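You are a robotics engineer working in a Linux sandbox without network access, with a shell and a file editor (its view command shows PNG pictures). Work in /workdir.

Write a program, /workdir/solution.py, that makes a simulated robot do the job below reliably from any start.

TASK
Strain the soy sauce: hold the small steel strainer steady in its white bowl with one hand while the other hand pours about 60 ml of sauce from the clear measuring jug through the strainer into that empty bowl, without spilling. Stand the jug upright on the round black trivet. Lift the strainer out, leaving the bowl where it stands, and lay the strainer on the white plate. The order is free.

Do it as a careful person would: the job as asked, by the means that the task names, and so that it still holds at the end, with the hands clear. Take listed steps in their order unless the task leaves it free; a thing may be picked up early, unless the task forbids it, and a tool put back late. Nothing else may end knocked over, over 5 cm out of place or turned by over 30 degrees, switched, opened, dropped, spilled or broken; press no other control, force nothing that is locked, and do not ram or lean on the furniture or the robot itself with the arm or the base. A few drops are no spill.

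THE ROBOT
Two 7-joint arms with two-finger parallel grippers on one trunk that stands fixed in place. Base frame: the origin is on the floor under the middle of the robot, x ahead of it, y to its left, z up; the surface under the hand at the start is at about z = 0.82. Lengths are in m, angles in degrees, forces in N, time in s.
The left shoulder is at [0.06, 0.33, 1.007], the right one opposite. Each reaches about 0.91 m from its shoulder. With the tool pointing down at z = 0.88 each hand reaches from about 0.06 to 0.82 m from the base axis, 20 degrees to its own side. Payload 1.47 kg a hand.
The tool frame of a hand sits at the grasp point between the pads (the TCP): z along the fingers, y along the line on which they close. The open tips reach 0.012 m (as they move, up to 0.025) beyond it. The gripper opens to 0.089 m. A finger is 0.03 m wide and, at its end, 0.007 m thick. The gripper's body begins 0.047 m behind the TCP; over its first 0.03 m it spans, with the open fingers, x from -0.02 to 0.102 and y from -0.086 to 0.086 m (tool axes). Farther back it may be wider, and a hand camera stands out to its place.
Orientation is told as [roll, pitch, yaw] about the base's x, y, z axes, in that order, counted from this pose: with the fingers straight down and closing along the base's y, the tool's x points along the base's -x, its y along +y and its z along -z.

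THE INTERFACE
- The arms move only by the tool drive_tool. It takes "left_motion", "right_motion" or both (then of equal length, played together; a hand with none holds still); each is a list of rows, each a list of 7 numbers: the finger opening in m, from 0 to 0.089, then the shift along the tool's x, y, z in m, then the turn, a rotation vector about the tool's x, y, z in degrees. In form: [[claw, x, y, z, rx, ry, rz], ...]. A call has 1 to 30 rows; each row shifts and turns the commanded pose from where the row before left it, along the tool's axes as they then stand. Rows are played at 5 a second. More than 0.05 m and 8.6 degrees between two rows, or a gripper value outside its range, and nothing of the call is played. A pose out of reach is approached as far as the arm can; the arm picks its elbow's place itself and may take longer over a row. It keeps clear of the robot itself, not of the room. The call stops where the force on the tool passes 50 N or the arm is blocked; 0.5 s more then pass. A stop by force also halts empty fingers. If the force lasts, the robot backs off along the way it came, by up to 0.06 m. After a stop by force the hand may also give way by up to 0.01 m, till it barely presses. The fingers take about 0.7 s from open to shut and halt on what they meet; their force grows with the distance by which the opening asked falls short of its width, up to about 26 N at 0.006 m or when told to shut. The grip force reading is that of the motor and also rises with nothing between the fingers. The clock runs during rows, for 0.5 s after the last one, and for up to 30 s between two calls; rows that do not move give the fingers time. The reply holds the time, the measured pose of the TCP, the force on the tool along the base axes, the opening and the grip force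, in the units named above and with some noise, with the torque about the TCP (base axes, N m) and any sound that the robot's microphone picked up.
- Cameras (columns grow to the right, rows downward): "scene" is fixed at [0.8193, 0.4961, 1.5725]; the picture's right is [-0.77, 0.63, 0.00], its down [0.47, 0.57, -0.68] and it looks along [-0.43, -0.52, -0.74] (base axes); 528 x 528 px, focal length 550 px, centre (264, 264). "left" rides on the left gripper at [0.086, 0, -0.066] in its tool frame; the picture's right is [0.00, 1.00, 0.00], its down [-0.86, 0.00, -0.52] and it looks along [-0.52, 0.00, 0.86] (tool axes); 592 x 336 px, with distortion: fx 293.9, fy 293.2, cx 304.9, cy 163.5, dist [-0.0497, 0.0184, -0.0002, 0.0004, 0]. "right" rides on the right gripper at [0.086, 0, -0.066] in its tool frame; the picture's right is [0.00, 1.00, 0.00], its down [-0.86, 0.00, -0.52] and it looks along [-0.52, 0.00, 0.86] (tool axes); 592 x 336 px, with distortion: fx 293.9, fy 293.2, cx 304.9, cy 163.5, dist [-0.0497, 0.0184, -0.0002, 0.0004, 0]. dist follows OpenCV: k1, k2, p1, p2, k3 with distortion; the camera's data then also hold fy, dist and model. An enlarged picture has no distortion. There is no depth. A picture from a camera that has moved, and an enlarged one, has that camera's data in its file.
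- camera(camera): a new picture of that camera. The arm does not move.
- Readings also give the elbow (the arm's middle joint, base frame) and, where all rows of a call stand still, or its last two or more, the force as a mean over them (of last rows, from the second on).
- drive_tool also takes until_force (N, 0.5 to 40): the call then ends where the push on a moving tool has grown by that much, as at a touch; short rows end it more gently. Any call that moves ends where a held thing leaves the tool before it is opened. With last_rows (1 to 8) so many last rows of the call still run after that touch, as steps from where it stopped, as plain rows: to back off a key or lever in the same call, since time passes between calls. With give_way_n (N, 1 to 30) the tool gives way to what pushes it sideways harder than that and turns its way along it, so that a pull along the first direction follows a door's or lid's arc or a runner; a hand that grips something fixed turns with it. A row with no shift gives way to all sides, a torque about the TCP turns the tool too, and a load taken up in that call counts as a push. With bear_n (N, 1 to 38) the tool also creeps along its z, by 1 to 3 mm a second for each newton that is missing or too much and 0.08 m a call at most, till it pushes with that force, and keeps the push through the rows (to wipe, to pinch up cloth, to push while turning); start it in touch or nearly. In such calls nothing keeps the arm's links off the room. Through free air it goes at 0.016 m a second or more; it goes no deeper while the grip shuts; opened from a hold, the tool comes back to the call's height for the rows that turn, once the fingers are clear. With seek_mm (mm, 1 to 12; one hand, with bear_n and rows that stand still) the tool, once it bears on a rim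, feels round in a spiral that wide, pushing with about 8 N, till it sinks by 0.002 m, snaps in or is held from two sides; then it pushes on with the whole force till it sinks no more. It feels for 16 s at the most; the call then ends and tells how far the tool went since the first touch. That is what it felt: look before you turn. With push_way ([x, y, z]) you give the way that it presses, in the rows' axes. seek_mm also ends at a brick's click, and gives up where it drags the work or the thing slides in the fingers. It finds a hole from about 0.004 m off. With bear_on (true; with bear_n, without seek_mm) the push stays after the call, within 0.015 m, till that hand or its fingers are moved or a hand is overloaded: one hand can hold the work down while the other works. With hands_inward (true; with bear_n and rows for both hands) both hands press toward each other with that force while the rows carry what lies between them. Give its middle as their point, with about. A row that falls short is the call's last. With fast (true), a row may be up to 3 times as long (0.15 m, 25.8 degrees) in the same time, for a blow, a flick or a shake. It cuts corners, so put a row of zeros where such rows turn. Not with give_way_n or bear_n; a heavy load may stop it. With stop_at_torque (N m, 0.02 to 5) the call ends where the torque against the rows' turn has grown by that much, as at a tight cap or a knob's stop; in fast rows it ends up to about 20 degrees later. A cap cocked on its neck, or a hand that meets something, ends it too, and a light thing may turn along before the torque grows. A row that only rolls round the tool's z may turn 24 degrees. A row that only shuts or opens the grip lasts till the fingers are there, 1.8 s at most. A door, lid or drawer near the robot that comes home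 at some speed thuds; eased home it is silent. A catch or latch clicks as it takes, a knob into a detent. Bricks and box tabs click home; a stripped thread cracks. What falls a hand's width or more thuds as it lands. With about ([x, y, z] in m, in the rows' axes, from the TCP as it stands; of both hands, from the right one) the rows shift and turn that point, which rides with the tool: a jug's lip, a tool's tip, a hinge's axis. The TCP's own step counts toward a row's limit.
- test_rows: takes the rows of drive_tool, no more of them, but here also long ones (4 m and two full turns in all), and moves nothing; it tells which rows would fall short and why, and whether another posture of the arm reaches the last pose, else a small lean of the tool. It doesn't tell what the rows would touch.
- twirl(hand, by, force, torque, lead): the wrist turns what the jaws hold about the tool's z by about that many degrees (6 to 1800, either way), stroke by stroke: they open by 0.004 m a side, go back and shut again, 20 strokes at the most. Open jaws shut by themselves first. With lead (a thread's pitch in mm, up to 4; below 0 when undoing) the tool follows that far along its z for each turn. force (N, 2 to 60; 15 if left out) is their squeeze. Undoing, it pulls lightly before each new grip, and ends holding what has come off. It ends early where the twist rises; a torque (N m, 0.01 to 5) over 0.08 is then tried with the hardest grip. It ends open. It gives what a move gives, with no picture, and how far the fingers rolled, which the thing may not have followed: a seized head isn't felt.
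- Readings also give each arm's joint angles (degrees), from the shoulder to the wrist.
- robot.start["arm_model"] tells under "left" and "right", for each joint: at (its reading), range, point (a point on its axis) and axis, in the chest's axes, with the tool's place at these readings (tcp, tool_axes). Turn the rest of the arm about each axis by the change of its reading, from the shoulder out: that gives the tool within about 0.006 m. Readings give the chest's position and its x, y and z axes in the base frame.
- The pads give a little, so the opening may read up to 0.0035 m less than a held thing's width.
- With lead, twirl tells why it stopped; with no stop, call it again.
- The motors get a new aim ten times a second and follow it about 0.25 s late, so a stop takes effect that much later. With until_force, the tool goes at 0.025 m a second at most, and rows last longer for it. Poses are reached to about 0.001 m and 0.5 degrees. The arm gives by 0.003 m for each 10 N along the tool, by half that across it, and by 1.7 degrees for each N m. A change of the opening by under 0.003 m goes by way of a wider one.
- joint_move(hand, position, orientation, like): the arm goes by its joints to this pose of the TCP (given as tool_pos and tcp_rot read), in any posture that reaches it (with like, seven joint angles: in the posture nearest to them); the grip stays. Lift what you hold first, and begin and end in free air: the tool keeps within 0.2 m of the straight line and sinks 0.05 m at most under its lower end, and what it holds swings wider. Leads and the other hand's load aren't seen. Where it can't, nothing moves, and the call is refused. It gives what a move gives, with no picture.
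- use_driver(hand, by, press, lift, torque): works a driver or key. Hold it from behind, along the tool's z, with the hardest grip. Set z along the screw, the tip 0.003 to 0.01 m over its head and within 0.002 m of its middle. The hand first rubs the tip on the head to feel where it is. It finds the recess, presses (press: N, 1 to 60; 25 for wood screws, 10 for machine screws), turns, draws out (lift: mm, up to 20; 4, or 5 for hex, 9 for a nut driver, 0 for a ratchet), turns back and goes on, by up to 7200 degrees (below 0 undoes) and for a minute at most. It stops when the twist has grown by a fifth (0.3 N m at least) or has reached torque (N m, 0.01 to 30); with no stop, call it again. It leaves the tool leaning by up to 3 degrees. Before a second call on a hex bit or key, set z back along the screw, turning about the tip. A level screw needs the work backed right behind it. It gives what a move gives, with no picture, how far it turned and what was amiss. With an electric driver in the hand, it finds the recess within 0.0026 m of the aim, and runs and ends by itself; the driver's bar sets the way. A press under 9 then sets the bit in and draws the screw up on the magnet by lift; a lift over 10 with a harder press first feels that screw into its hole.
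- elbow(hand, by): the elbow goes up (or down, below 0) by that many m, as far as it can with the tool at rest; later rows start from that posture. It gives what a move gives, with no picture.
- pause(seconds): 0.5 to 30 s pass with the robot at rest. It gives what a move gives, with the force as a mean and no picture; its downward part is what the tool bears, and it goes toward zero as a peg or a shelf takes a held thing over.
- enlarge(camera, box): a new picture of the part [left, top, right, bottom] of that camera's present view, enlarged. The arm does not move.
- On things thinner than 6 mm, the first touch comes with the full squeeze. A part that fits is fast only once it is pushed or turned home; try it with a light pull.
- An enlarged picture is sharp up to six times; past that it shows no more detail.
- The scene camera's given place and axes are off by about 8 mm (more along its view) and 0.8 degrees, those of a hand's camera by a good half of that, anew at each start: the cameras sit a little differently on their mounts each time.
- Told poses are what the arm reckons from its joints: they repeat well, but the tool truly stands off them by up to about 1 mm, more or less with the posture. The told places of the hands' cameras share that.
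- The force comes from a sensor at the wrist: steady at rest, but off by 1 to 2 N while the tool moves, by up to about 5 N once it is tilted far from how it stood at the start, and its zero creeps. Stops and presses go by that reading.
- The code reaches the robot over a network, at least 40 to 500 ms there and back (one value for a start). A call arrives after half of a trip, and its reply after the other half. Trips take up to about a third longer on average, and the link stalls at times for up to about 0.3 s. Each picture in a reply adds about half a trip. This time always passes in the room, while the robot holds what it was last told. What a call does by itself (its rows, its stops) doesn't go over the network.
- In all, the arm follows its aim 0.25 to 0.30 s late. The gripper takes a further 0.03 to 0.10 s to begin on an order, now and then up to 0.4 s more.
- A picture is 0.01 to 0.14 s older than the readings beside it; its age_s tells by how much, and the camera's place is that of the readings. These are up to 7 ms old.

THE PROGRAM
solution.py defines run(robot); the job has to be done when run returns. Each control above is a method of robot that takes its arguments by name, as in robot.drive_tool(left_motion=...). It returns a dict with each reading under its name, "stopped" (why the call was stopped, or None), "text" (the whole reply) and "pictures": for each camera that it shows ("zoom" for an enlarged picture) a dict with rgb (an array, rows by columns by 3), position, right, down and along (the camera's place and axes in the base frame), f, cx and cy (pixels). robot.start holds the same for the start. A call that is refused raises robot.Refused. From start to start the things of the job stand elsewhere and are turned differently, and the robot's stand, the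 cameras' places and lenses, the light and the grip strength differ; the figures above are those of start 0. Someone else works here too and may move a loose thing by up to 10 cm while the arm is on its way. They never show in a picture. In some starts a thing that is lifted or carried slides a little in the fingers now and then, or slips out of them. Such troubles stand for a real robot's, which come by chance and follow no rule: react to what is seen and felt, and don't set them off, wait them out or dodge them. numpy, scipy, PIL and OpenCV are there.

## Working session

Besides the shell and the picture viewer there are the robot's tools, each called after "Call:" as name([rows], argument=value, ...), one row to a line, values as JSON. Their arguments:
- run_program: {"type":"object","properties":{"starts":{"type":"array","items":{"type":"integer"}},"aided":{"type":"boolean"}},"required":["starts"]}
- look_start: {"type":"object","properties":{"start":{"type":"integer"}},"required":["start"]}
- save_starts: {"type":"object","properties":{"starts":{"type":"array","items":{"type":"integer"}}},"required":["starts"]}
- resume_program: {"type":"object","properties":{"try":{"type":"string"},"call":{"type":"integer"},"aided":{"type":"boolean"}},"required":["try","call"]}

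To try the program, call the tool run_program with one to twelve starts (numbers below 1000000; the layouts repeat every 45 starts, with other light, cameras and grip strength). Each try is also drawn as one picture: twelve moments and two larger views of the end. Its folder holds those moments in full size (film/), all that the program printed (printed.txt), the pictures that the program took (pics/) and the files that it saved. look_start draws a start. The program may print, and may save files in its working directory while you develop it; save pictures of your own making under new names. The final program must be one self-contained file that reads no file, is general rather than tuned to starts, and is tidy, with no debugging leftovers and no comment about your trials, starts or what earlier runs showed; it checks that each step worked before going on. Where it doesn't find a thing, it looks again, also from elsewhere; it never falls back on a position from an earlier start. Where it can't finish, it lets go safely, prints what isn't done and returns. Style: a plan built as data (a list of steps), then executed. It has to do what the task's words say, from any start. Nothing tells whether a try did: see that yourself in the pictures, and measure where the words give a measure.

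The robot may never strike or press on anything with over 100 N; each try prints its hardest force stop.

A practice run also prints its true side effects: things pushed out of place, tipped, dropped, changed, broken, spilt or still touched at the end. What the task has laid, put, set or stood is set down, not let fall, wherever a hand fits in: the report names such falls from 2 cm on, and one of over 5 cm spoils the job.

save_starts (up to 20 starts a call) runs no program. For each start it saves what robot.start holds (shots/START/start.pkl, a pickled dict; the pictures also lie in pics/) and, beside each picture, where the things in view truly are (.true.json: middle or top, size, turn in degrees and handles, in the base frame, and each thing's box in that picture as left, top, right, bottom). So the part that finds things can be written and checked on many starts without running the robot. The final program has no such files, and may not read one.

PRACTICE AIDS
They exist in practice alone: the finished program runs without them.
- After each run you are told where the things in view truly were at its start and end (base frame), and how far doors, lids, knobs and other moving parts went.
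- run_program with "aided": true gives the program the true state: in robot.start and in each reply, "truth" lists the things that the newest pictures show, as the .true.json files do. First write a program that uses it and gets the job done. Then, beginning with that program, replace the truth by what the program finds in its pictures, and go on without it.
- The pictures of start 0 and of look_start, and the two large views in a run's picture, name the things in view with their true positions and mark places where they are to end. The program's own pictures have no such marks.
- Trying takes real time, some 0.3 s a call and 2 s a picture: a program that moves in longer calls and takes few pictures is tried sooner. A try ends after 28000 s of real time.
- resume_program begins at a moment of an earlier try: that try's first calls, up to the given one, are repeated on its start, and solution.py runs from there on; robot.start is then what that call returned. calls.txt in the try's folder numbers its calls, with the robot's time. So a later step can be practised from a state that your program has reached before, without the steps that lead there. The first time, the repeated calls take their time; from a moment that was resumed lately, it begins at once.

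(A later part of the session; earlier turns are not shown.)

```bash
cd /workdir; cat src/c_models.py src/d_robot.py
```

```text
def finger_outlines(opening):
    """Silhouette of the two fingers in the tool frame, the gripper being wide open."""
    edges = [((0.0153, 0.0076, -0.002), (0.0153, 0.0076, 0.010)), ((0.0153, 0.0066, 0.012), (0.0153, 0.003, 0.012)),
             ((0.011, 0, 0.0118), (-0.011, 0, 0.0118)), ((-0.0137, 0, 0.008), (-0.0137, 0, -0.008))]
    return [(((stroke(a, b, 10) + [0, opening / 2, 0]) * [1, side, 1])[::side], DARK)
            for a, b in edges for side in (1, -1)]


def calibrate(picture, tool, opening):
    """How a hand's camera truly sits on its mount, from where it shows the fingers; None if they don't show."""
    view = View(picture)

    def fingers(shift):
        return [(placed(tool, points) - view.told[:3, :3] @ shift, kind) for points, kind in finger_outlines(opening)]

    shift = fit(view, fingers, [0, 0, 0], [0.01, 0.01, 0.015], faint=0.15)
    return pose(shift) if np.mean(support(view, fingers(shift), 0.15, 3.0)) > 0.6 else None


def hide_fingers(view, tool, opening):
    for side in (1, -1):
        for thickness, tip in ((0.010, 0.027 - 0.15 * opening), (0.018, 0.019 - 0.15 * opening), (0.034, -0.016)):
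            view.hide(placed(tool, np.array([[x, side * (opening / 2 + y), z] for x in (-0.016, 0.017)
                                             for y in (-0.001, thickness) for z in (-0.05, tip)])))


# ------------------------------------------------------------------ things

# Each thing is described in its own frame: origin under the middle of its round part, x toward its handle.
JUG_HEIGHT, JUG_RIM, JUG_FOOT, JUG_BAR = 0.145, 0.060, 0.051, 0.0935
JUG_LIP = np.array([-0.073, 0, JUG_HEIGHT])
BASKET_HEIGHT, BASKET_RIM = 0.042, 0.0385
BOARD_TOP, TRIVET_TOP, PLATE_FLOOR, BOWL_FLOOR = TABLE + 0.004, TABLE + 0.018, TABLE + 0.006, TABLE + 0.008


def jug_body():
    return np.vstack([arc(JUG_RIM + 0.004, JUG_HEIGHT), arc(JUG_FOOT + 0.004, 0), JUG_LIP * 1.05]
                     + [[0.103, y, z] for y in (-0.015, 0.015) for z in (0.02, 0.142)])


def jug_outlines(eye):
    """Rim with its spout, and both edges of the handle as they show from `eye`."""
    angles = np.arange(2.5, 360, 5)
    rim = (0.0585 + 0.0125 * np.exp(-((angles - 180) / 16) ** 2))[:, None] * heading(angles) + 0.144 * UP
    bend = np.array([0.074, 0, 0.113]) + 0.0198 * heading(np.linspace(80, 10, 8))[:, [0, 2, 1]]
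    spine = np.vstack([stroke([0.062, 0, 0.133], [0.074, 0, 0.133], 6), bend,
                       stroke([0.094, 0, 0.11], [0.092, 0, 0.04], 12)])
    along = np.gradient(spine, axis=0)
    thin = np.cross(along / np.linalg.norm(along, axis=1, keepdims=True), [0, 1, 0])
    normal = np.cross(along, eye - spine)
    wide, deep = 0.011 * normal[:, 1:2], 0.0052 * (normal * thin).sum(1, keepdims=True)
    bulge = (0.011 * wide * [0, 1, 0] + 0.0052 * deep * thin) / np.hypot(wide, deep)
    return [(rim, RIM), (np.vstack([spine + bulge, (spine - bulge)[::-1]]), EDGE)]


def standing_jug_outlines(eye):
    """The jug's outlines and the far shore of the sauce."""
    far = bearing(eye) + 180
    spread = 180 if np.hypot(eye[0], eye[1]) < 0.06 else 90
    return jug_outlines(eye) + [(arc(0.048, 0.022, far - spread, far + spread, 30), DARK)]


def strainer_outlines(eye):
    """Ring of the basket with its hook, and wire loop of the handle."""
    hook = [stroke([-0.040, y, BASKET_HEIGHT], [-0.052, y / 4, BASKET_HEIGHT], 5) for y in (0.0095, -0.0095)]
    ring = np.vstack([arc(BASKET_RIM, BASKET_HEIGHT, 18, 160, 20), hook[0], hook[1][::-1],
                      arc(BASKET_RIM, BASKET_HEIGHT, 200, 342, 20)])
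    reach = np.array([695, 745, 805, 865, 925, 985, 1045, 1105, 1165, 1225, 1285, 1345, 1395, 1435]) * 1e-4
    half = np.array([15, 45, 76, 100, 117, 128, 134, 136, 135, 131, 124, 111, 90, 55]) * 1e-4
    side = np.column_stack([reach, half, np.full(len(reach), BASKET_HEIGHT + 0.001)])
    loop = np.vstack([side, [0.1455, 0, BASKET_HEIGHT + 0.001], side[::-1] * [1, -1, 1]])
    return [(ring, WIRE), (np.insert(loop, np.arange(1, len(loop)), (loop[1:] + loop[:-1]) / 2, axis=0), WIRE)]


def trivet_outlines(eye):
    """Its top edge on the far side, its lower edge on the near side."""
    ring = arc(0.0895, 0.0175)
    return [(ring - 0.009 * UP * (ring[:, :2] @ eye[:2] > 0.0895 ** 2)[:, None], DARK)]


@dataclass
class Shape:
    """How a thing looks: rings to find it by, outlines to place it by, and a test of its shades."""

    base: float
    rings: list
    shades: Callable
    enough: float
    outlines: Callable = None
    turns: bool = False
    faint: float = 0.03
    line: float = 0.003

    def seen_from(self, view, place):
        eye = placed(np.linalg.inv(place), view.camera[:3, 3])
        outlines = self.outlines(eye) if self.outlines else [(arc(r, z), kind) for r, z, kind, _ in self.rings]
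        return [(placed(place, points), kind) for points, kind in outlines]

    def width(self, view, place):
        return np.clip(self.line * view.focal[0] / np.linalg.norm(place[:3, 3] - view.camera[:3, 3]), 2.5, 12)

    def match(self, view, place, least_in_view=0.25):
        """How well the picture bears out the thing at this place, from 0 to 1."""
        outlines = self.seen_from(view, place)
        if view.sees(trace(view, outlines)[0]).mean() < least_in_view:
            return 0.0
        return np.exp(np.mean(np.log(np.maximum(support(view, outlines, self.faint, self.width(view, place)), 0.01))))

    def adjust(self, view, move, reach, stiffness=0.0):
        """The pose move(numbers), with numbers within reach of zero, that suits the picture best."""
        start = np.zeros(len(reach))
        return move(fit(view, lambda x: self.seen_from(view, move(x)), start, reach, self.faint,
                        self.width(view, move(start)), stiffness))

    def refine(self, view, place, shift=0.008):
        """Best place near a given one for the thing standing upright."""
        return self.adjust(view, lambda x: shifted(place, [x[0], x[1], 0]) @ pose(0, turn(z=x[2] * self.turns)),
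                           [shift, shift, 6.0])

    def facings(self, view, spot):
        """The thing at this spot, turned in the few ways that suit the picture best."""
        if not self.turns:
            return [pose(spot)]
        places, merit = [pose(spot, turn(z=yaw)) for yaw in range(0, 360, 3)], []
        for place in places:
            traced = trace(view, self.seen_from(view, place))
            found = np.log1p(evidence(view, *traced, np.arange(-7.0, 8.0), self.width(view, place)) / self.faint)
            merit.append((found[:, 5:10].max(1) - found.mean(1)).sum())
        peaks = np.flatnonzero(merit == maximum_filter1d(merit, 9, mode="wrap"))
        return [places[k] for k in sorted(peaks, key=lambda k: -merit[k])[:2]]

    def find(self, view, area, base, least_in_view):
        """Place of the thing within the area, or None."""
        spots = [spot for spot in scan(view, self.rings, base, area, 4)
                 if self.shades(*tones(view, pose(spot), *self.rings[0][:2]))]
        places = [self.refine(view, place) for spot in spots[:2] for place in self.facings(view, spot)]
        best = max(places, key=lambda place: self.match(view, place, least_in_view), default=None)
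        return best if places and self.match(view, best, least_in_view) >= self.enough else None


JUG = Shape(TABLE, [(0.048, 0.022, DARK, 0.3), (0.0585, 0.144, LINE, 0.04)], lambda dark, middle, light: dark < 0.17,
            0.55, standing_jug_outlines, turns=True, faint=0.015)
HELD_JUG = replace(JUG, outlines=jug_outlines, line=0.002)
STRAINER = Shape(BOWL_FLOOR, [(BASKET_RIM, BASKET_HEIGHT, LINE, 0.15)], lambda dark, middle, light: middle > 0.2,
                 0.5, strainer_outlines, turns=True, faint=0.03, line=0.002)
BOWL = Shape(BOARD_TOP, [(0.0493, 0.041, LINE, 0.1)], lambda dark, middle, light: middle < 0.8, 0.5, line=0.005)
PLATE = Shape(TABLE, [(0.0992, 0.0195, LIGHT, 0.2)], lambda dark, middle, light: light > 1.0, 0.65, faint=0.08)
TRIVET = Shape(TABLE, [(0.0895, 0.016, DARK, 0.3)], lambda dark, middle, light: dark > 0.1 and middle < 0.6, 0.6,
               trivet_outlines, faint=0.1)
SHAPES = {"jug": JUG, "strainer": STRAINER, "bowl": BOWL, "plate": PLATE, "trivet": TRIVET}


# ------------------------------------------------------------------- robot

WRIST = np.array([0, 0, -0.25])


class Setback(Exception):
    """Something did not work out; the plan takes stock and may try again."""


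def require(condition, complaint):
    if not condition:
        raise Setback(complaint)


class Hand:
    """One arm with its gripper, its camera and what it holds."""

    def __init__(self, cell, side, thing, gape, thickness):
        self.cell, self.side, self.sign = cell, side, 1 if side == "left" else -1
        self.thing, self.gape, self.thickness = thing, gape, thickness
        self.shoulder = np.array([0.06, 0.33 * self.sign, 1.007])
        self.goal = self.tool()
        self.claw = min(self.read("opening"), 0.089)
        self.load = None
        picture = cell.reply["pictures"][side]
        self.mount = calibrate(picture, self.goal, self.read("opening"))
        self.lens = np.linalg.inv(self.goal) @ View(picture).told

    def read(self, name):
        return self.cell.reply[f"{self.side}_{name}"]

    def tool(self):
        return pose(self.read("tool_pos"), turn(*self.read("tcp_rot")) @ TOOL_DOWN)

    def outward(self, point):
        return bearing(point - self.shoulder)

    def follow(self, poses, **options):
        """Play poses as rows; raises a Setback where the arm is stopped or falls short."""
        rows = []
        for before, after in zip([self.goal] + poses, poses):
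            step = np.linalg.inv(before) @ after
            spin = Rotation.from_matrix(step[:3, :3]).as_rotvec(degrees=True)
            rows.append([float(value) for value in (self.claw, *step[:3, 3], *spin)])
        for first in range(0, len(rows), 30):
            self.cell.call("drive_tool", **{f"{self.side}_motion": rows[first:first + 30]}, **options)
            if self.cell.reply["stopped"]:
                self.goal = self.tool()
                raise Setback(self.cell.reply["stopped"])
        distance, angle = gap(poses[-1], self.tool())
        self.goal = poses[-1] if distance < 0.003 and angle < 1.2 else self.tool()
        require(distance < 0.012 and angle < 5, f"the {self.side} arm fell short of its goal")

    def glide(self, path, speed=0.2, spin=40.0, **options):
        """Follow path(0..1), easing in and out, at these top speeds (m/s, degrees/s)."""
        offset = np.linalg.inv(path(0)) @ self.goal

        def joined(u):
            return path(u) @ blend(offset, np.eye(4), u)

        steps = np.array([gap(joined(u), joined(u + 0.05)) for u in np.arange(20) * 0.05])
        count = int(np.ceil(20 * 5 * np.pi / 2 * (steps / [speed, spin]).max())) + 1
        self.follow([joined(0.5 - 0.5 * np.cos(np.pi * (k + 1) / count)) for k in range(count)], **options)

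    def move(self, goal, speed=0.2, spin=40.0, **options):
        start = self.goal
        self.glide(lambda u: blend(start, goal, u), speed, spin, **options)

    def shift(self, by, speed=0.2, **options):
        self.move(shifted(self.goal, by), speed, **options)

    def rise(self, height):
        if self.goal[2, 3] < height - 0.005:
            self.shift((height - self.goal[2, 3]) * UP)

    def posture(self, goal):
        """Joint angles, roughly, that reach a pose with the elbow on top, clear of the table and the other arm."""
        upper, fore = 0.298, 0.351
        wrist = placed(goal, WRIST) - self.shoulder
        span = min(np.linalg.norm(wrist), upper + fore - 0.01)
        lean = 80 - np.degrees(np.arcsin(wrist[2] / span) + np.arccos((upper**2 + span**2 - fore**2) / (2 * upper * span)))
        bend = 203 - np.degrees(np.arccos((upper**2 + fore**2 - span**2) / (2 * upper * fore)))
        forearm = turn(y=lean + bend, z=bearing(wrist))
        twist, tilt, roll = Rotation.from_matrix(forearm.T @ goal[:3, :3]).as_euler("ZYZ", degrees=True)
        return [-self.sign * bearing(wrist), lean, 0, bend, -self.sign * twist, tilt, -self.sign * wrap(roll + 180)]

    def swing(self, goal):
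        """Take the empty hand through free air to a pose."""
        if gap(goal, self.goal)[0] < 0.06 and gap(goal, self.goal)[1] < 15:
            return self.move(goal)
        angles = Rotation.from_matrix(goal[:3, :3] @ TOOL_DOWN).as_euler("xyz", degrees=True)
        self.cell.call("joint_move", hand=self.side, position=goal[:3, 3].tolist(), orientation=angles.tolist(),
                       like=[float(angle) for angle in self.posture(goal)])
        self.goal = self.tool()
        require(not self.cell.reply["stopped"], self.cell.reply["stopped"])

    def watch(self, point, distance, slope, azimuth=0.0):
        """Take a picture of a place, looking down by `slope` from this far."""
        axes = aim(azimuth, slope - np.degrees(np.arccos(self.lens[2, 2])))
        self.swing(pose(point - axes @ (self.lens[:3, 3] + distance * self.lens[:3, 2]), axes))
        return self.look()

    def look(self):
        picture = self.cell.call("camera", camera=self.side)["pictures"][self.side]
        if self.mount is None and self.read("opening") > 0.085:
            self.mount = calibrate(picture, self.tool(), self.read("opening"))
        view = self.view_of(picture)
        hide_fingers(view, self.tool_in(view), self.read("opening"))
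        return view

    def tool_in(self, view):
        """Where the tool stood for this view."""
        return view.told @ np.linalg.inv(self.lens)

    def enlarge(self, box):
        return self.view_of(self.cell.call("enlarge", camera=self.side, box=box)["pictures"]["zoom"])

    def view_of(self, picture):
        return View(picture, np.eye(4) if self.mount is None else self.mount)

    def grip(self, opening):
        self.claw = opening
        self.follow([self.goal])
        return self.read("opening")

    def take(self, place):
        """Shut the fingers on this hand's thing, which stands at `place`."""
        self.grip(0)
        require(self.holds(), f"the fingers missed the {self.thing}")
        self.load = np.linalg.inv(self.goal) @ place

    def holds(self):
        return self.claw == 0 and self.thickness[0] < self.read("opening") < self.thickness[1]

    def held(self):
        return self.goal @ self.load

    def carry(self, path, speed, spin, **options):
        """Take what the hand holds along path(0..1)."""
        grasp = np.linalg.inv(self.load)
        self.glide(lambda u: path(u) @ grasp, speed, spin, **options)
        require(self.holds(), f"the {self.thing} has left the fingers")

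    def bring(self, place, speed, spin=20.0, **options):
        start = self.held()
        self.carry(lambda u: blend(start, place, u), speed, spin, **options)

    def upthrust(self):
        self.cell.call("pause", seconds=0.6)
        return self.read("ft_force")[2]

    def lower(self, depth, push):
        """Go down by at most `depth`, till what lies below pushes back with `push`; False if nothing does."""
        free, floor = self.upthrust(), self.goal[2, 3] - depth
        for _ in range(5):
            with suppress(Setback):
                self.shift((floor - self.goal[2, 3]) * UP, 0.012, until_force=push + 1)
            if self.upthrust() - free > push:
                return True
            if self.goal[2, 3] < floor + 0.002:
                break
        return False

    def let_go(self):
        """Open the fingers and draw them back from what they held."""
        if self.load is not None:
            held = self.held()
            self.cell.places[self.thing] = self.cell.standing(self.thing, held[:3, 3], bearing(held[:3, 0]))
            self.load = None
        if self.claw == 0:
            self.grip(self.gape)
        if self.goal[2, 3] < 1.0:
            self.move(self.goal @ pose([0, 0, -0.05]), 0.08)
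        self.rise(1.07)


WHOLE_TABLE = [(0.15, 1.0), (-0.7, 0.6)]
# Where to look for things: the hand, the place on the table, the camera's distance and its slope.
LOOKOUTS = [("right", (0.42, -0.38), 0.48, 85), ("left", (0.68, 0.12), 0.45, 72), ("left", (0.45, 0.14), 0.50, 85),
            ("left", (0.55, 0.34), 0.45, 78), ("left", (0.45, 0.0), 0.42, 88), ("right", (0.70, 0.0), 0.42, 65),
            ("right", (0.45, -0.15), 0.42, 85)]


def around(point, reach):
    return [(point[0] - reach, point[0] + reach), (point[1] - reach, point[1] + reach)]


class Cell:
    """The robot, and what it knows of the table."""

    def __init__(self, robot):
        self.robot, self.reply = robot, robot.start
        self.left = Hand(self, "left", "jug", 0.03, (0.006, 0.015))
        self.right = Hand(self, "right", "strainer", 0.055, (0.02, 0.034))
        self.places = dict.fromkeys(SHAPES)
        self.poured = 0.0
        self.done = set()

    def call(self, name, **arguments):
        try:
            self.reply = {**self.reply, **getattr(self.robot, name)(**arguments)}
        except self.robot.Refused as refusal:
            raise Setback(str(refusal)) from refusal
        return self.reply

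    def standing(self, name, spot, yaw=0.0):
        """Pose of a thing that stands upright at this spot, on whatever lies there."""
        trivet = self.places["trivet"]
        raised = name == "jug" and trivet is not None and apart(spot, trivet[:3, 3]) < 0.06
        return pose(at_height(spot, TRIVET_TOP if raised else SHAPES[name].base), turn(z=yaw))

    def spot(self, name, view, near, reach=0.14, least_in_view=0.5):
        """Look for a thing in a view, within reach of a place, and note it if it is there."""
        place = SHAPES[name].find(view, around(near, reach), self.standing(name, near)[2, 3], least_in_view)
        if place is not None:
            self.places[name] = self.standing(name, place[:3, 3], bearing(place[:3, 0]))
        return place is not None

    def find(self, name, view, least_in_view=0.5):
        """Place of a thing that should be in this view; if it isn't, it counts as lost."""
        if not self.spot(name, view, self.places[name][:3, 3], least_in_view=least_in_view):
            self.places[name] = None
            raise Setback(f"the {name} is not where it was")
        return self.places[name]

    def confirm(self, name, view):
        """Exact place of a thing, from a view close by."""
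        shape = SHAPES[name]
        place = shape.refine(view, self.places[name], 0.004)
        require(shape.match(view, place) >= shape.enough, f"the {name} does not show where it was")
        self.places[name] = place
        return place

    def look_out(self, side, point, distance, slope):
        hand = getattr(self, side)
        hand.let_go()
        return hand.watch(at_height(point, TABLE), distance, slope)

    def search(self, names):
        """Look down on the table with the free hands till these things are found."""
        for side, point, distance, slope in LOOKOUTS:
            lost = [name for name in names if self.places[name] is None]
            if lost and getattr(self, side).load is None:
                view = self.look_out(side, point, distance, slope)
                for name in lost:
                    self.spot(name, view, point, 0.27, 0.6)

    def where(self, name):
        self.search([name])
        require(self.places[name] is not None, f"the {name} was not found")
        return self.places[name]
```

```bash
cd /workdir; cat src/e_steps.py src/f_plan.py
```

```text
# ------------------------------------------------------------------ the jug

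PINCH = np.array([0.087, 0, 0.122])
JUG_GRASP = pose([JUG_BAR, 0, 0.101], aim(-90, 12)) @ pose([0, 0, -0.012])
HOVER = 0.022
WRIST_RANGE = 155


def clearances(view, jug):
    """A function that tells how far places on the table lie from anything in the view but the jug."""
    view.hide(placed(jug, jug_body() * [1.15, 1.15, 1]))
    step = 0.004
    grid = ground_grid(WHOLE_TABLE, step) + TABLE * UP
    pixels = view.project(grid)
    slope = np.hypot(*np.gradient(cv2.GaussianBlur(view.grey, (0, 0), 1.0)))
    hidden = view.sample(cv2.dilate(view.hidden, np.ones((11, 11), np.uint8)), pixels, order=0) > 0
    edges = (view.sample(slope, pixels) > 0.04) & view.sees(pixels) & ~hidden
    distance = cv2.distanceTransform((~edges).astype(np.uint8), cv2.DIST_L2, 5) * step
    return lambda points: view.sample(distance, (points - grid[0, 0])[..., 1::-1] / step + 0.5)


def awkwardness(cell, jug):
    """How far the jug stands from where the left hand can take it from the side; 0 where it can."""
    grasp = jug @ JUG_GRASP
    wrist = placed(grasp, WRIST)
    span = apart(wrist, cell.left.shoulder)
    bend = wrap(bearing(grasp[:3, 2]) - cell.left.outward(wrist) - 90)
    faults = [0.29 - span, span - 0.55, 0.15 - wrist[0], (abs(bend) - 50) / 200,
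              cell.places["bowl"][1, 3] + 0.08 - jug[1, 3], (abs(wrap(bearing(jug[:3, 0]) - 130)) - 35) / 200]
    return np.maximum(faults, 0).sum()


def best_stand(cell, jug, clearance):
    """Where to slide and turn the jug: handy, with room around it, and by a free way."""
    def cost(place):
        way = stroke(jug[:3, 3], place[:3, 3], 12)
        cramped = max(0, 0.12 - clearance(way)[-1]) + 5 * max(0, min(0.065, clearance(way)[0]) - clearance(way).min())
        return awkwardness(cell, place) + cramped + 0.05 * apart(way[0], way[-1]) + 1e-4 * abs(bearing(place[:3, 0]) - 150)

    spots = ground_grid([(0.3, 0.6), (0.0, 0.4)], 0.015).reshape(-1, 3) + TABLE * UP
    spots = [jug[:3, 3]] + ([] if jug[2, 3] > TABLE + 0.01 else list(spots))
    return min((pose(spot, turn(z=yaw)) for spot in spots for yaw in (130, 140, 150, 160)), key=cost)


def sight_jug(cell):
    """Place of the jug, from close above it."""
    for _ in range(2):
        guess = cell.where("jug")[:3, 3]
        jug = cell.find("jug", cell.left.watch(guess + [-0.015, 0, JUG_HEIGHT], 0.22, 88))
        if apart(guess, jug[:3, 3]) < 0.03:
            break
    return jug


def slide_jug(cell, jug, goal):
    """Pinch the handle from above, slide the jug over the table and turn it as far as the wrist allows."""
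    hand = cell.left
    yaw = bearing(jug[:3, 0])
    first, last = (hand.outward(placed(place, PINCH)) for place in (jug, goal))
    options = [(first + wrap(yaw + flip - first), wrap(bearing(goal[:3, 0]) - yaw) + lap)
               for flip in (0, 180) for lap in (-360, 0, 360) if abs(wrap(yaw + flip - first)) < WRIST_RANGE]
    azimuth, angle = min(options, key=lambda option: max(abs(option[0] - first), abs(sum(option) - last)))
    angle = np.clip(azimuth + angle, last - WRIST_RANGE, last + WRIST_RANGE) - azimuth
    pinch = np.linalg.inv(jug) @ pose(placed(jug, PINCH), aim(azimuth, 90))
    hand.swing(shifted(jug @ pinch, 0.1 * UP))
    hand.grip(0.05)
    jug = cell.confirm("jug", hand.look())
    hand.move(shifted(jug @ pinch, 0.04 * UP))
    hand.move(jug @ pinch, 0.05, until_force=8)
    try:
        require(0.017 < hand.grip(0) < 0.027, "the fingers missed the jug's handle")
        way = goal[:3, 3] - jug[:3, 3]
        hand.glide(lambda u: shifted(jug, u * way + 0.002 * UP) @ pinch, 0.08)
        hand.glide(lambda u: shifted(jug, way + 0.002 * UP) @ pose(0, turn(z=u * angle)) @ pinch, 0.08)
        hand.shift(-0.002 * UP)
    finally:
        cell.places["jug"] = shifted(hand.goal @ np.linalg.inv(pinch), 0)
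        cell.places["jug"] = cell.standing("jug", cell.places["jug"][:3, 3], bearing(cell.places["jug"][:3, 0]))
        hand.grip(0.05)
    hand.shift(0.13 * UP)
    return cell.confirm("jug", hand.look())


def regard_jug(hand):
    """Find how the jug sits in the fingers."""
    view = hand.look()
    tool = hand.tool_in(view)
    view.hidden[:] = 0
    for reach in (1, 2.5):
        jug = HELD_JUG.adjust(view, lambda x: tool @ pose(x[:3], turn(*x[3:])) @ hand.load,
                              reach * np.array([0.008, 0.002, 0.008, 4, 6, 4]), 0.03)
        if HELD_JUG.match(view, jug) >= HELD_JUG.enough:
            hand.load = np.linalg.inv(tool) @ jug
            return
    raise Setback("the jug does not show in the fingers")


def upright_jug(hand, spot):
    """The jug over this spot, turned the way that suits the arm."""
    return pose(spot, turn(z=max(100, 122 + hand.outward(spot))))


def take_jug(cell):
    """Grip the jug's handle from the side, and hold the jug just over the trivet."""
    hand = cell.left
    if hand.load is not None:
        return
    cell.look_out(*LOOKOUTS[0])
    for name in ("bowl", "trivet", "jug"):
        cell.where(name)
    overview = cell.look_out(*LOOKOUTS[2])
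    jug = sight_jug(cell)
    clearance = clearances(overview, jug)
    goal = best_stand(cell, jug, clearance)
    for _ in range(2):
        if gap(jug, goal)[0] > 0.02 or gap(jug, goal)[1] > 12 and awkwardness(cell, jug) > 0:
            jug = slide_jug(cell, jug, goal)
    ready = pose([0, 0, -0.06])
    hand.swing(shifted(jug @ JUG_GRASP @ ready, 0.14 * UP))
    hand.claw = hand.gape
    hand.move(jug @ JUG_GRASP @ ready, 0.1)
    jug = cell.confirm("jug", hand.look())
    hand.move(jug @ JUG_GRASP, 0.04, until_force=8)
    hand.take(jug)
    hand.bring(shifted(jug, 0.025 * UP), 0.04)
    regard_jug(hand)
    hover = upright_jug(hand, at_height(cell.places["trivet"][:3, 3], TRIVET_TOP + HOVER))
    hand.bring(pose(at_height(jug[:3, 3], hover[2, 3]), jug[:3, :3]), 0.04)
    hand.bring(hover, 0.1)


def sight_trivet(cell):
    """Place of the trivet while the jug hangs over it."""
    known = cell.where("trivet")
    for hand in (cell.right, cell.left):
        view = hand.look()
        view.hide(placed(cell.left.held(), jug_body()))
        place = TRIVET.refine(view, known, 0.005)
        if TRIVET.match(view, place, 0.2) >= TRIVET.enough and gap(place, known)[0] < 0.014:
            return known
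    cell.places["trivet"] = None
    if cell.right.load is not None:
        cell.right.let_go()
    return cell.where("trivet")


def stand_jug(cell):
    hand = cell.left
    hand.bring(upright_jug(hand, at_height(cell.where("trivet")[:3, 3], TRIVET_TOP + HOVER)), 0.1)
    regard_jug(hand)
    goal = upright_jug(hand, at_height(sight_trivet(cell)[:3, 3], TRIVET_TOP))
    hand.bring(shifted(goal, HOVER * UP), 0.08)
    hand.bring(shifted(goal, 0.01 * UP), 0.03)
    if not hand.lower(0.018, 2.5):
        hand.bring(shifted(goal, HOVER * UP), 0.04)
        cell.places["trivet"] = None
        raise Setback("the jug did not come to rest on the trivet")
    hand.let_go()


def check_jug(cell):
    trivet = cell.where("trivet")
    view = cell.left.watch(at_height(trivet[:3, 3], TRIVET_TOP + 0.08), 0.32, 72, 10)
    jug = cell.find("jug", view)
    view.hide(placed(jug, jug_body()))
    trivet = TRIVET.refine(view, trivet)
    if TRIVET.match(view, trivet, 0.2) < TRIVET.enough:
        cell.places["trivet"] = None
        trivet = cell.where("trivet")
    require(apart(jug[:3, 3], trivet[:3, 3]) < 0.03, "the jug does not stand in the middle of the trivet")
    cell.look_out(*LOOKOUTS[3])


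# ------------------------------------------------------------- the strainer

STRAINER_GRASP = pose([0.1145, 0, BASKET_HEIGHT + 0.002], aim(180, 22)) @ pose([0, 0, -0.01])


def take_strainer(cell):
    """Grip the wire handle of the strainer from behind."""
    hand = cell.right
    if hand.load is not None:
        return
    if cell.places["strainer"] is None:
        cell.places["strainer"] = cell.standing("strainer", cell.where("bowl")[:3, 3], 180)
    guess = cell.places["strainer"]
    hand.swing(guess @ pose([0.145, 0, 0.21], aim(180, 30)))
    hand.claw = hand.gape
    view = hand.look()
    cell.spot("bowl", view, cell.where("bowl")[:3, 3])
    strainer = cell.find("strainer", view)
    hand.move(shifted(strainer @ STRAINER_GRASP @ pose([0, 0, -0.02]), 0.04 * UP))
    strainer = cell.confirm("strainer", hand.look())
    hand.move(strainer @ STRAINER_GRASP, 0.05, until_force=8)
    hand.take(strainer)


def strainer_in_hand(hand, view):
    """Pose of the held strainer; it may have slid in the fingers or tipped about them."""
    tool = hand.tool_in(view)

    def fitted(pitch):
        return STRAINER.adjust(view, lambda x: tool @ pose(x[:3], turn(x[3], x[4] + pitch, 0)) @ hand.load,
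                               [0.006, 0.002, 0.008, 2, 4], 0.03)

    for pitch in (0, -8, 8, -16, -24, -32):
        place = fitted(pitch)
        if STRAINER.match(view, place) >= STRAINER.enough:
            return place
    raise Setback("the strainer does not show in the fingers")


def plate_azimuth(hand, plate):
    """The way for the hand to point when it lays the strainer on the plate."""
    def strain(azimuth):
        wrist = plate - 0.32 * heading(azimuth)
        return (abs(apart(wrist, hand.shoulder) - 0.43) + 2 * max(0, 0.17 - wrist[0])
                + (not 50 < hand.outward(wrist) - azimuth < 155))

    return min(range(-115, 21, 5), key=strain)


def lay_strainer(cell):
    """Lift the strainer out, let it drain, and lay it on the plate."""
    hand = cell.right
    plate = cell.where("plate")[:3, 3]

    def over(spot, height):
        azimuth = plate_azimuth(hand, spot)
        return pose(at_height(spot + 0.027 * heading(azimuth), height), turn(z=azimuth + 180))

    height = BOWL_FLOOR + 0.058
    hand.bring(pose(at_height(hand.held()[:3, 3], height), hand.held()[:3, :3]), 0.04)
    cell.call("pause", seconds=2)
    droop = max(0, height - strainer_in_hand(hand, hand.look())[2, 3])
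    hand.shift(1.4 * droop * UP, 0.04)
    hand.bring(blend(hand.held(), over(plate, height + 1.4 * droop), 0.4), 0.15, 30)
    for _ in range(3):
        hand.bring(over(plate, PLATE_FLOOR + 0.04 + 1.4 * droop), 0.15, 30)
        before, plate = plate, cell.find("plate", hand.look(), 0.3)[:3, 3]
        if apart(before, plate) < 0.02:
            break
    hand.bring(over(plate, PLATE_FLOOR - 0.001), 0.04)
    hand.let_go()


def check_strainer(cell):
    strainer = cell.places["strainer"]
    view = cell.right.watch(at_height(cell.where("plate")[:3, 3], 0.85), 0.33, 70, bearing(-strainer[:3, 0]))
    strainer, plate = cell.find("strainer", view), cell.find("plate", view)
    require(apart(strainer[:3, 3], plate[:3, 3]) < 0.05, "the strainer does not lie on the plate")


# ------------------------------------------------------------------ pouring

WANTED = 60.0
# The far wall of the basket from its mesh up: radius, height, and the ml in the bowl when the sauce stands there.
WALL = np.array([[0.020, 0.0035, 10], [0.0245, 0.0045, 18], [0.0285, 0.009, 39], [0.0300, 0.0153, 75],
                 [0.0340, 0.030, 165]])


class Gauge:
    """Reads how much is in the bowl from how high the sauce stands in the basket, seen by the hand that holds it."""

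    def __init__(self, hand):
        self.hand = hand
        view = hand.look()
        basket = strainer_in_hand(hand, view)
        middle = view.project(placed(basket, BASKET_HEIGHT * UP))
        left, top = (int(value) for value in np.clip(middle - [110, 68], 0, view.size - [220, 125]))
        self.box = [left, top, left + 220, top + 125]
        ring = replace(STRAINER, outlines=lambda eye: strainer_outlines(eye)[:1])
        self.basket = ring.adjust(hand.enlarge(self.box), lambda x: shifted(basket, x), [0.002] * 3, 0.02)
        self.marks = np.arange(10.0, 165.0)
        radii, heights = (np.interp(self.marks, WALL[:, 2], WALL[:, k]) for k in (0, 1))
        self.points = placed(self.basket, np.array([arc(r, z, 135, 225, 21) for r, z in zip(radii, heights)]))

    def read(self):
        view = self.hand.enlarge(self.box)
        pixels = view.project(self.points)
        red, blue = (np.log(view.sample(view.rgb[..., k], pixels) + 8) for k in (0, 2))
        dim, brown = (shade - np.median(shade[-30:], 0) for shade in (-blue, red - blue))
        wet = ((dim > 0.4) & (brown > 0.15)).mean(1) > np.where(self.marks < 18, 0.2, 0.5)
        return self.marks[wet].max() if wet.any() else 0.0


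def tilted(hand, basket, angle):
    """The jug tipped by this angle: its lip comes over the basket, and its foot stays clear of the trivet."""
    ring = placed(basket, BASKET_HEIGHT * UP)
    onset = min(1, angle / 55)
    yaw = 90 + (1 - onset) * (bearing(upright_jug(hand, ring + [0, 0.15, 0])[:3, 0]) - 90)
    drop = -(turn(y=-angle) @ ([-JUG_FOOT, 0, 0] - JUG_LIP))[2]
    lip = at_height(ring, max(ring[2] + 0.022, TRIVET_TOP + HOVER + drop))
    return pose(lip + (0.006 + 0.07 * (1 - onset) ** 2) * heading(yaw), turn(y=-angle, z=yaw)) @ pose(-JUG_LIP)


def pour(cell):
    """Tip the jug little by little till the gauge shows the wanted amount."""
    hand, gauge = cell.left, Gauge(cell.right)
    require(apart(gauge.basket[:3, 3], cell.where("bowl")[:3, 3]) < 0.022, "the strainer does not sit in the bowl")
    angle = 0.0

    def tip(goal, spin):
        nonlocal angle
        start, angle = angle, goal
        hand.carry(lambda u: tilted(hand, gauge.basket, start + u * (goal - start)), 0.15, spin)

    regard_jug(hand)
    hand.bring(tilted(hand, gauge.basket, 0), 0.08)
    try:
        tip(52, 20)
        regard_jug(hand)
        tip(56, 8)
        cell.poured, before = gauge.read(), cell.poured
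        while cell.poured + 0.5 * (cell.poured - before) < WANTED - 1:
            require(angle < 85, "no more sauce comes")
            require(cell.right.holds(), "the strainer has left the fingers")
            tip(angle + (1.3 if cell.poured == 0 else np.clip((WANTED - 6 - cell.poured) / 40, 0.15, 0.8)), 5)
            cell.poured, before = gauge.read(), cell.poured
    finally:
        if hand.holds():
            tip(max(0, angle - 12), 20)
            cell.call("pause", seconds=1)
            cell.poured = gauge.read()
            tip(0, 20)
    require(cell.poured > WANTED - 8, "too little has been poured")


# ----------------------------------------------------------------- the plan

def survey(cell):
    names = ["plate", "bowl", "trivet", "jug"]
    cell.search(names)
    require(all(cell.places[name] is not None for name in names), "not everything was found")


PLAN = [
    ("find the things on the table", [survey]),
    ("pour about 60 ml through the strainer", [take_jug, take_strainer, pour]),
    ("stand the jug on the trivet", [take_jug, stand_jug, check_jug]),
    ("lay the strainer on the plate", [take_strainer, lay_strainer, check_strainer]),
]
TRIES = 4


def take_stock(cell):
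    """After a setback, a hand that holds nothing draws back."""
    for hand in (cell.right, cell.left):
        if hand.load is None or not hand.holds():
            with suppress(Setback):
                hand.let_go()


def put_down(hand):
    """Set down what a hand still holds, and leave the hand clear."""
    with suppress(Setback):
        if hand.load is not None:
            held = hand.held()
            hand.bring(pose(held[:3, 3], turn(z=bearing(held[:3, 0]))), 0.05)
            hand.lower(held[2, 3] - TABLE + 0.003, 2.0)
    with suppress(Setback):
        hand.let_go()


def attempt(cell, goal, actions):
    for _ in range(TRIES):
        try:
            for action in actions:
                action(cell)
            return True
        except Setback as setback:
            print(f"{goal}: {setback}")
            take_stock(cell)
    return False


def run(robot):
    cell = Cell(robot)
    undone = [goal for goal, actions in PLAN if not attempt(cell, goal, actions)]
    for hand in (cell.left, cell.right):
        put_down(hand)
    print(f"About {cell.poured:.0f} ml are in the bowl.")
    for goal in undone:
        print(f"Not done: {goal}.")
```

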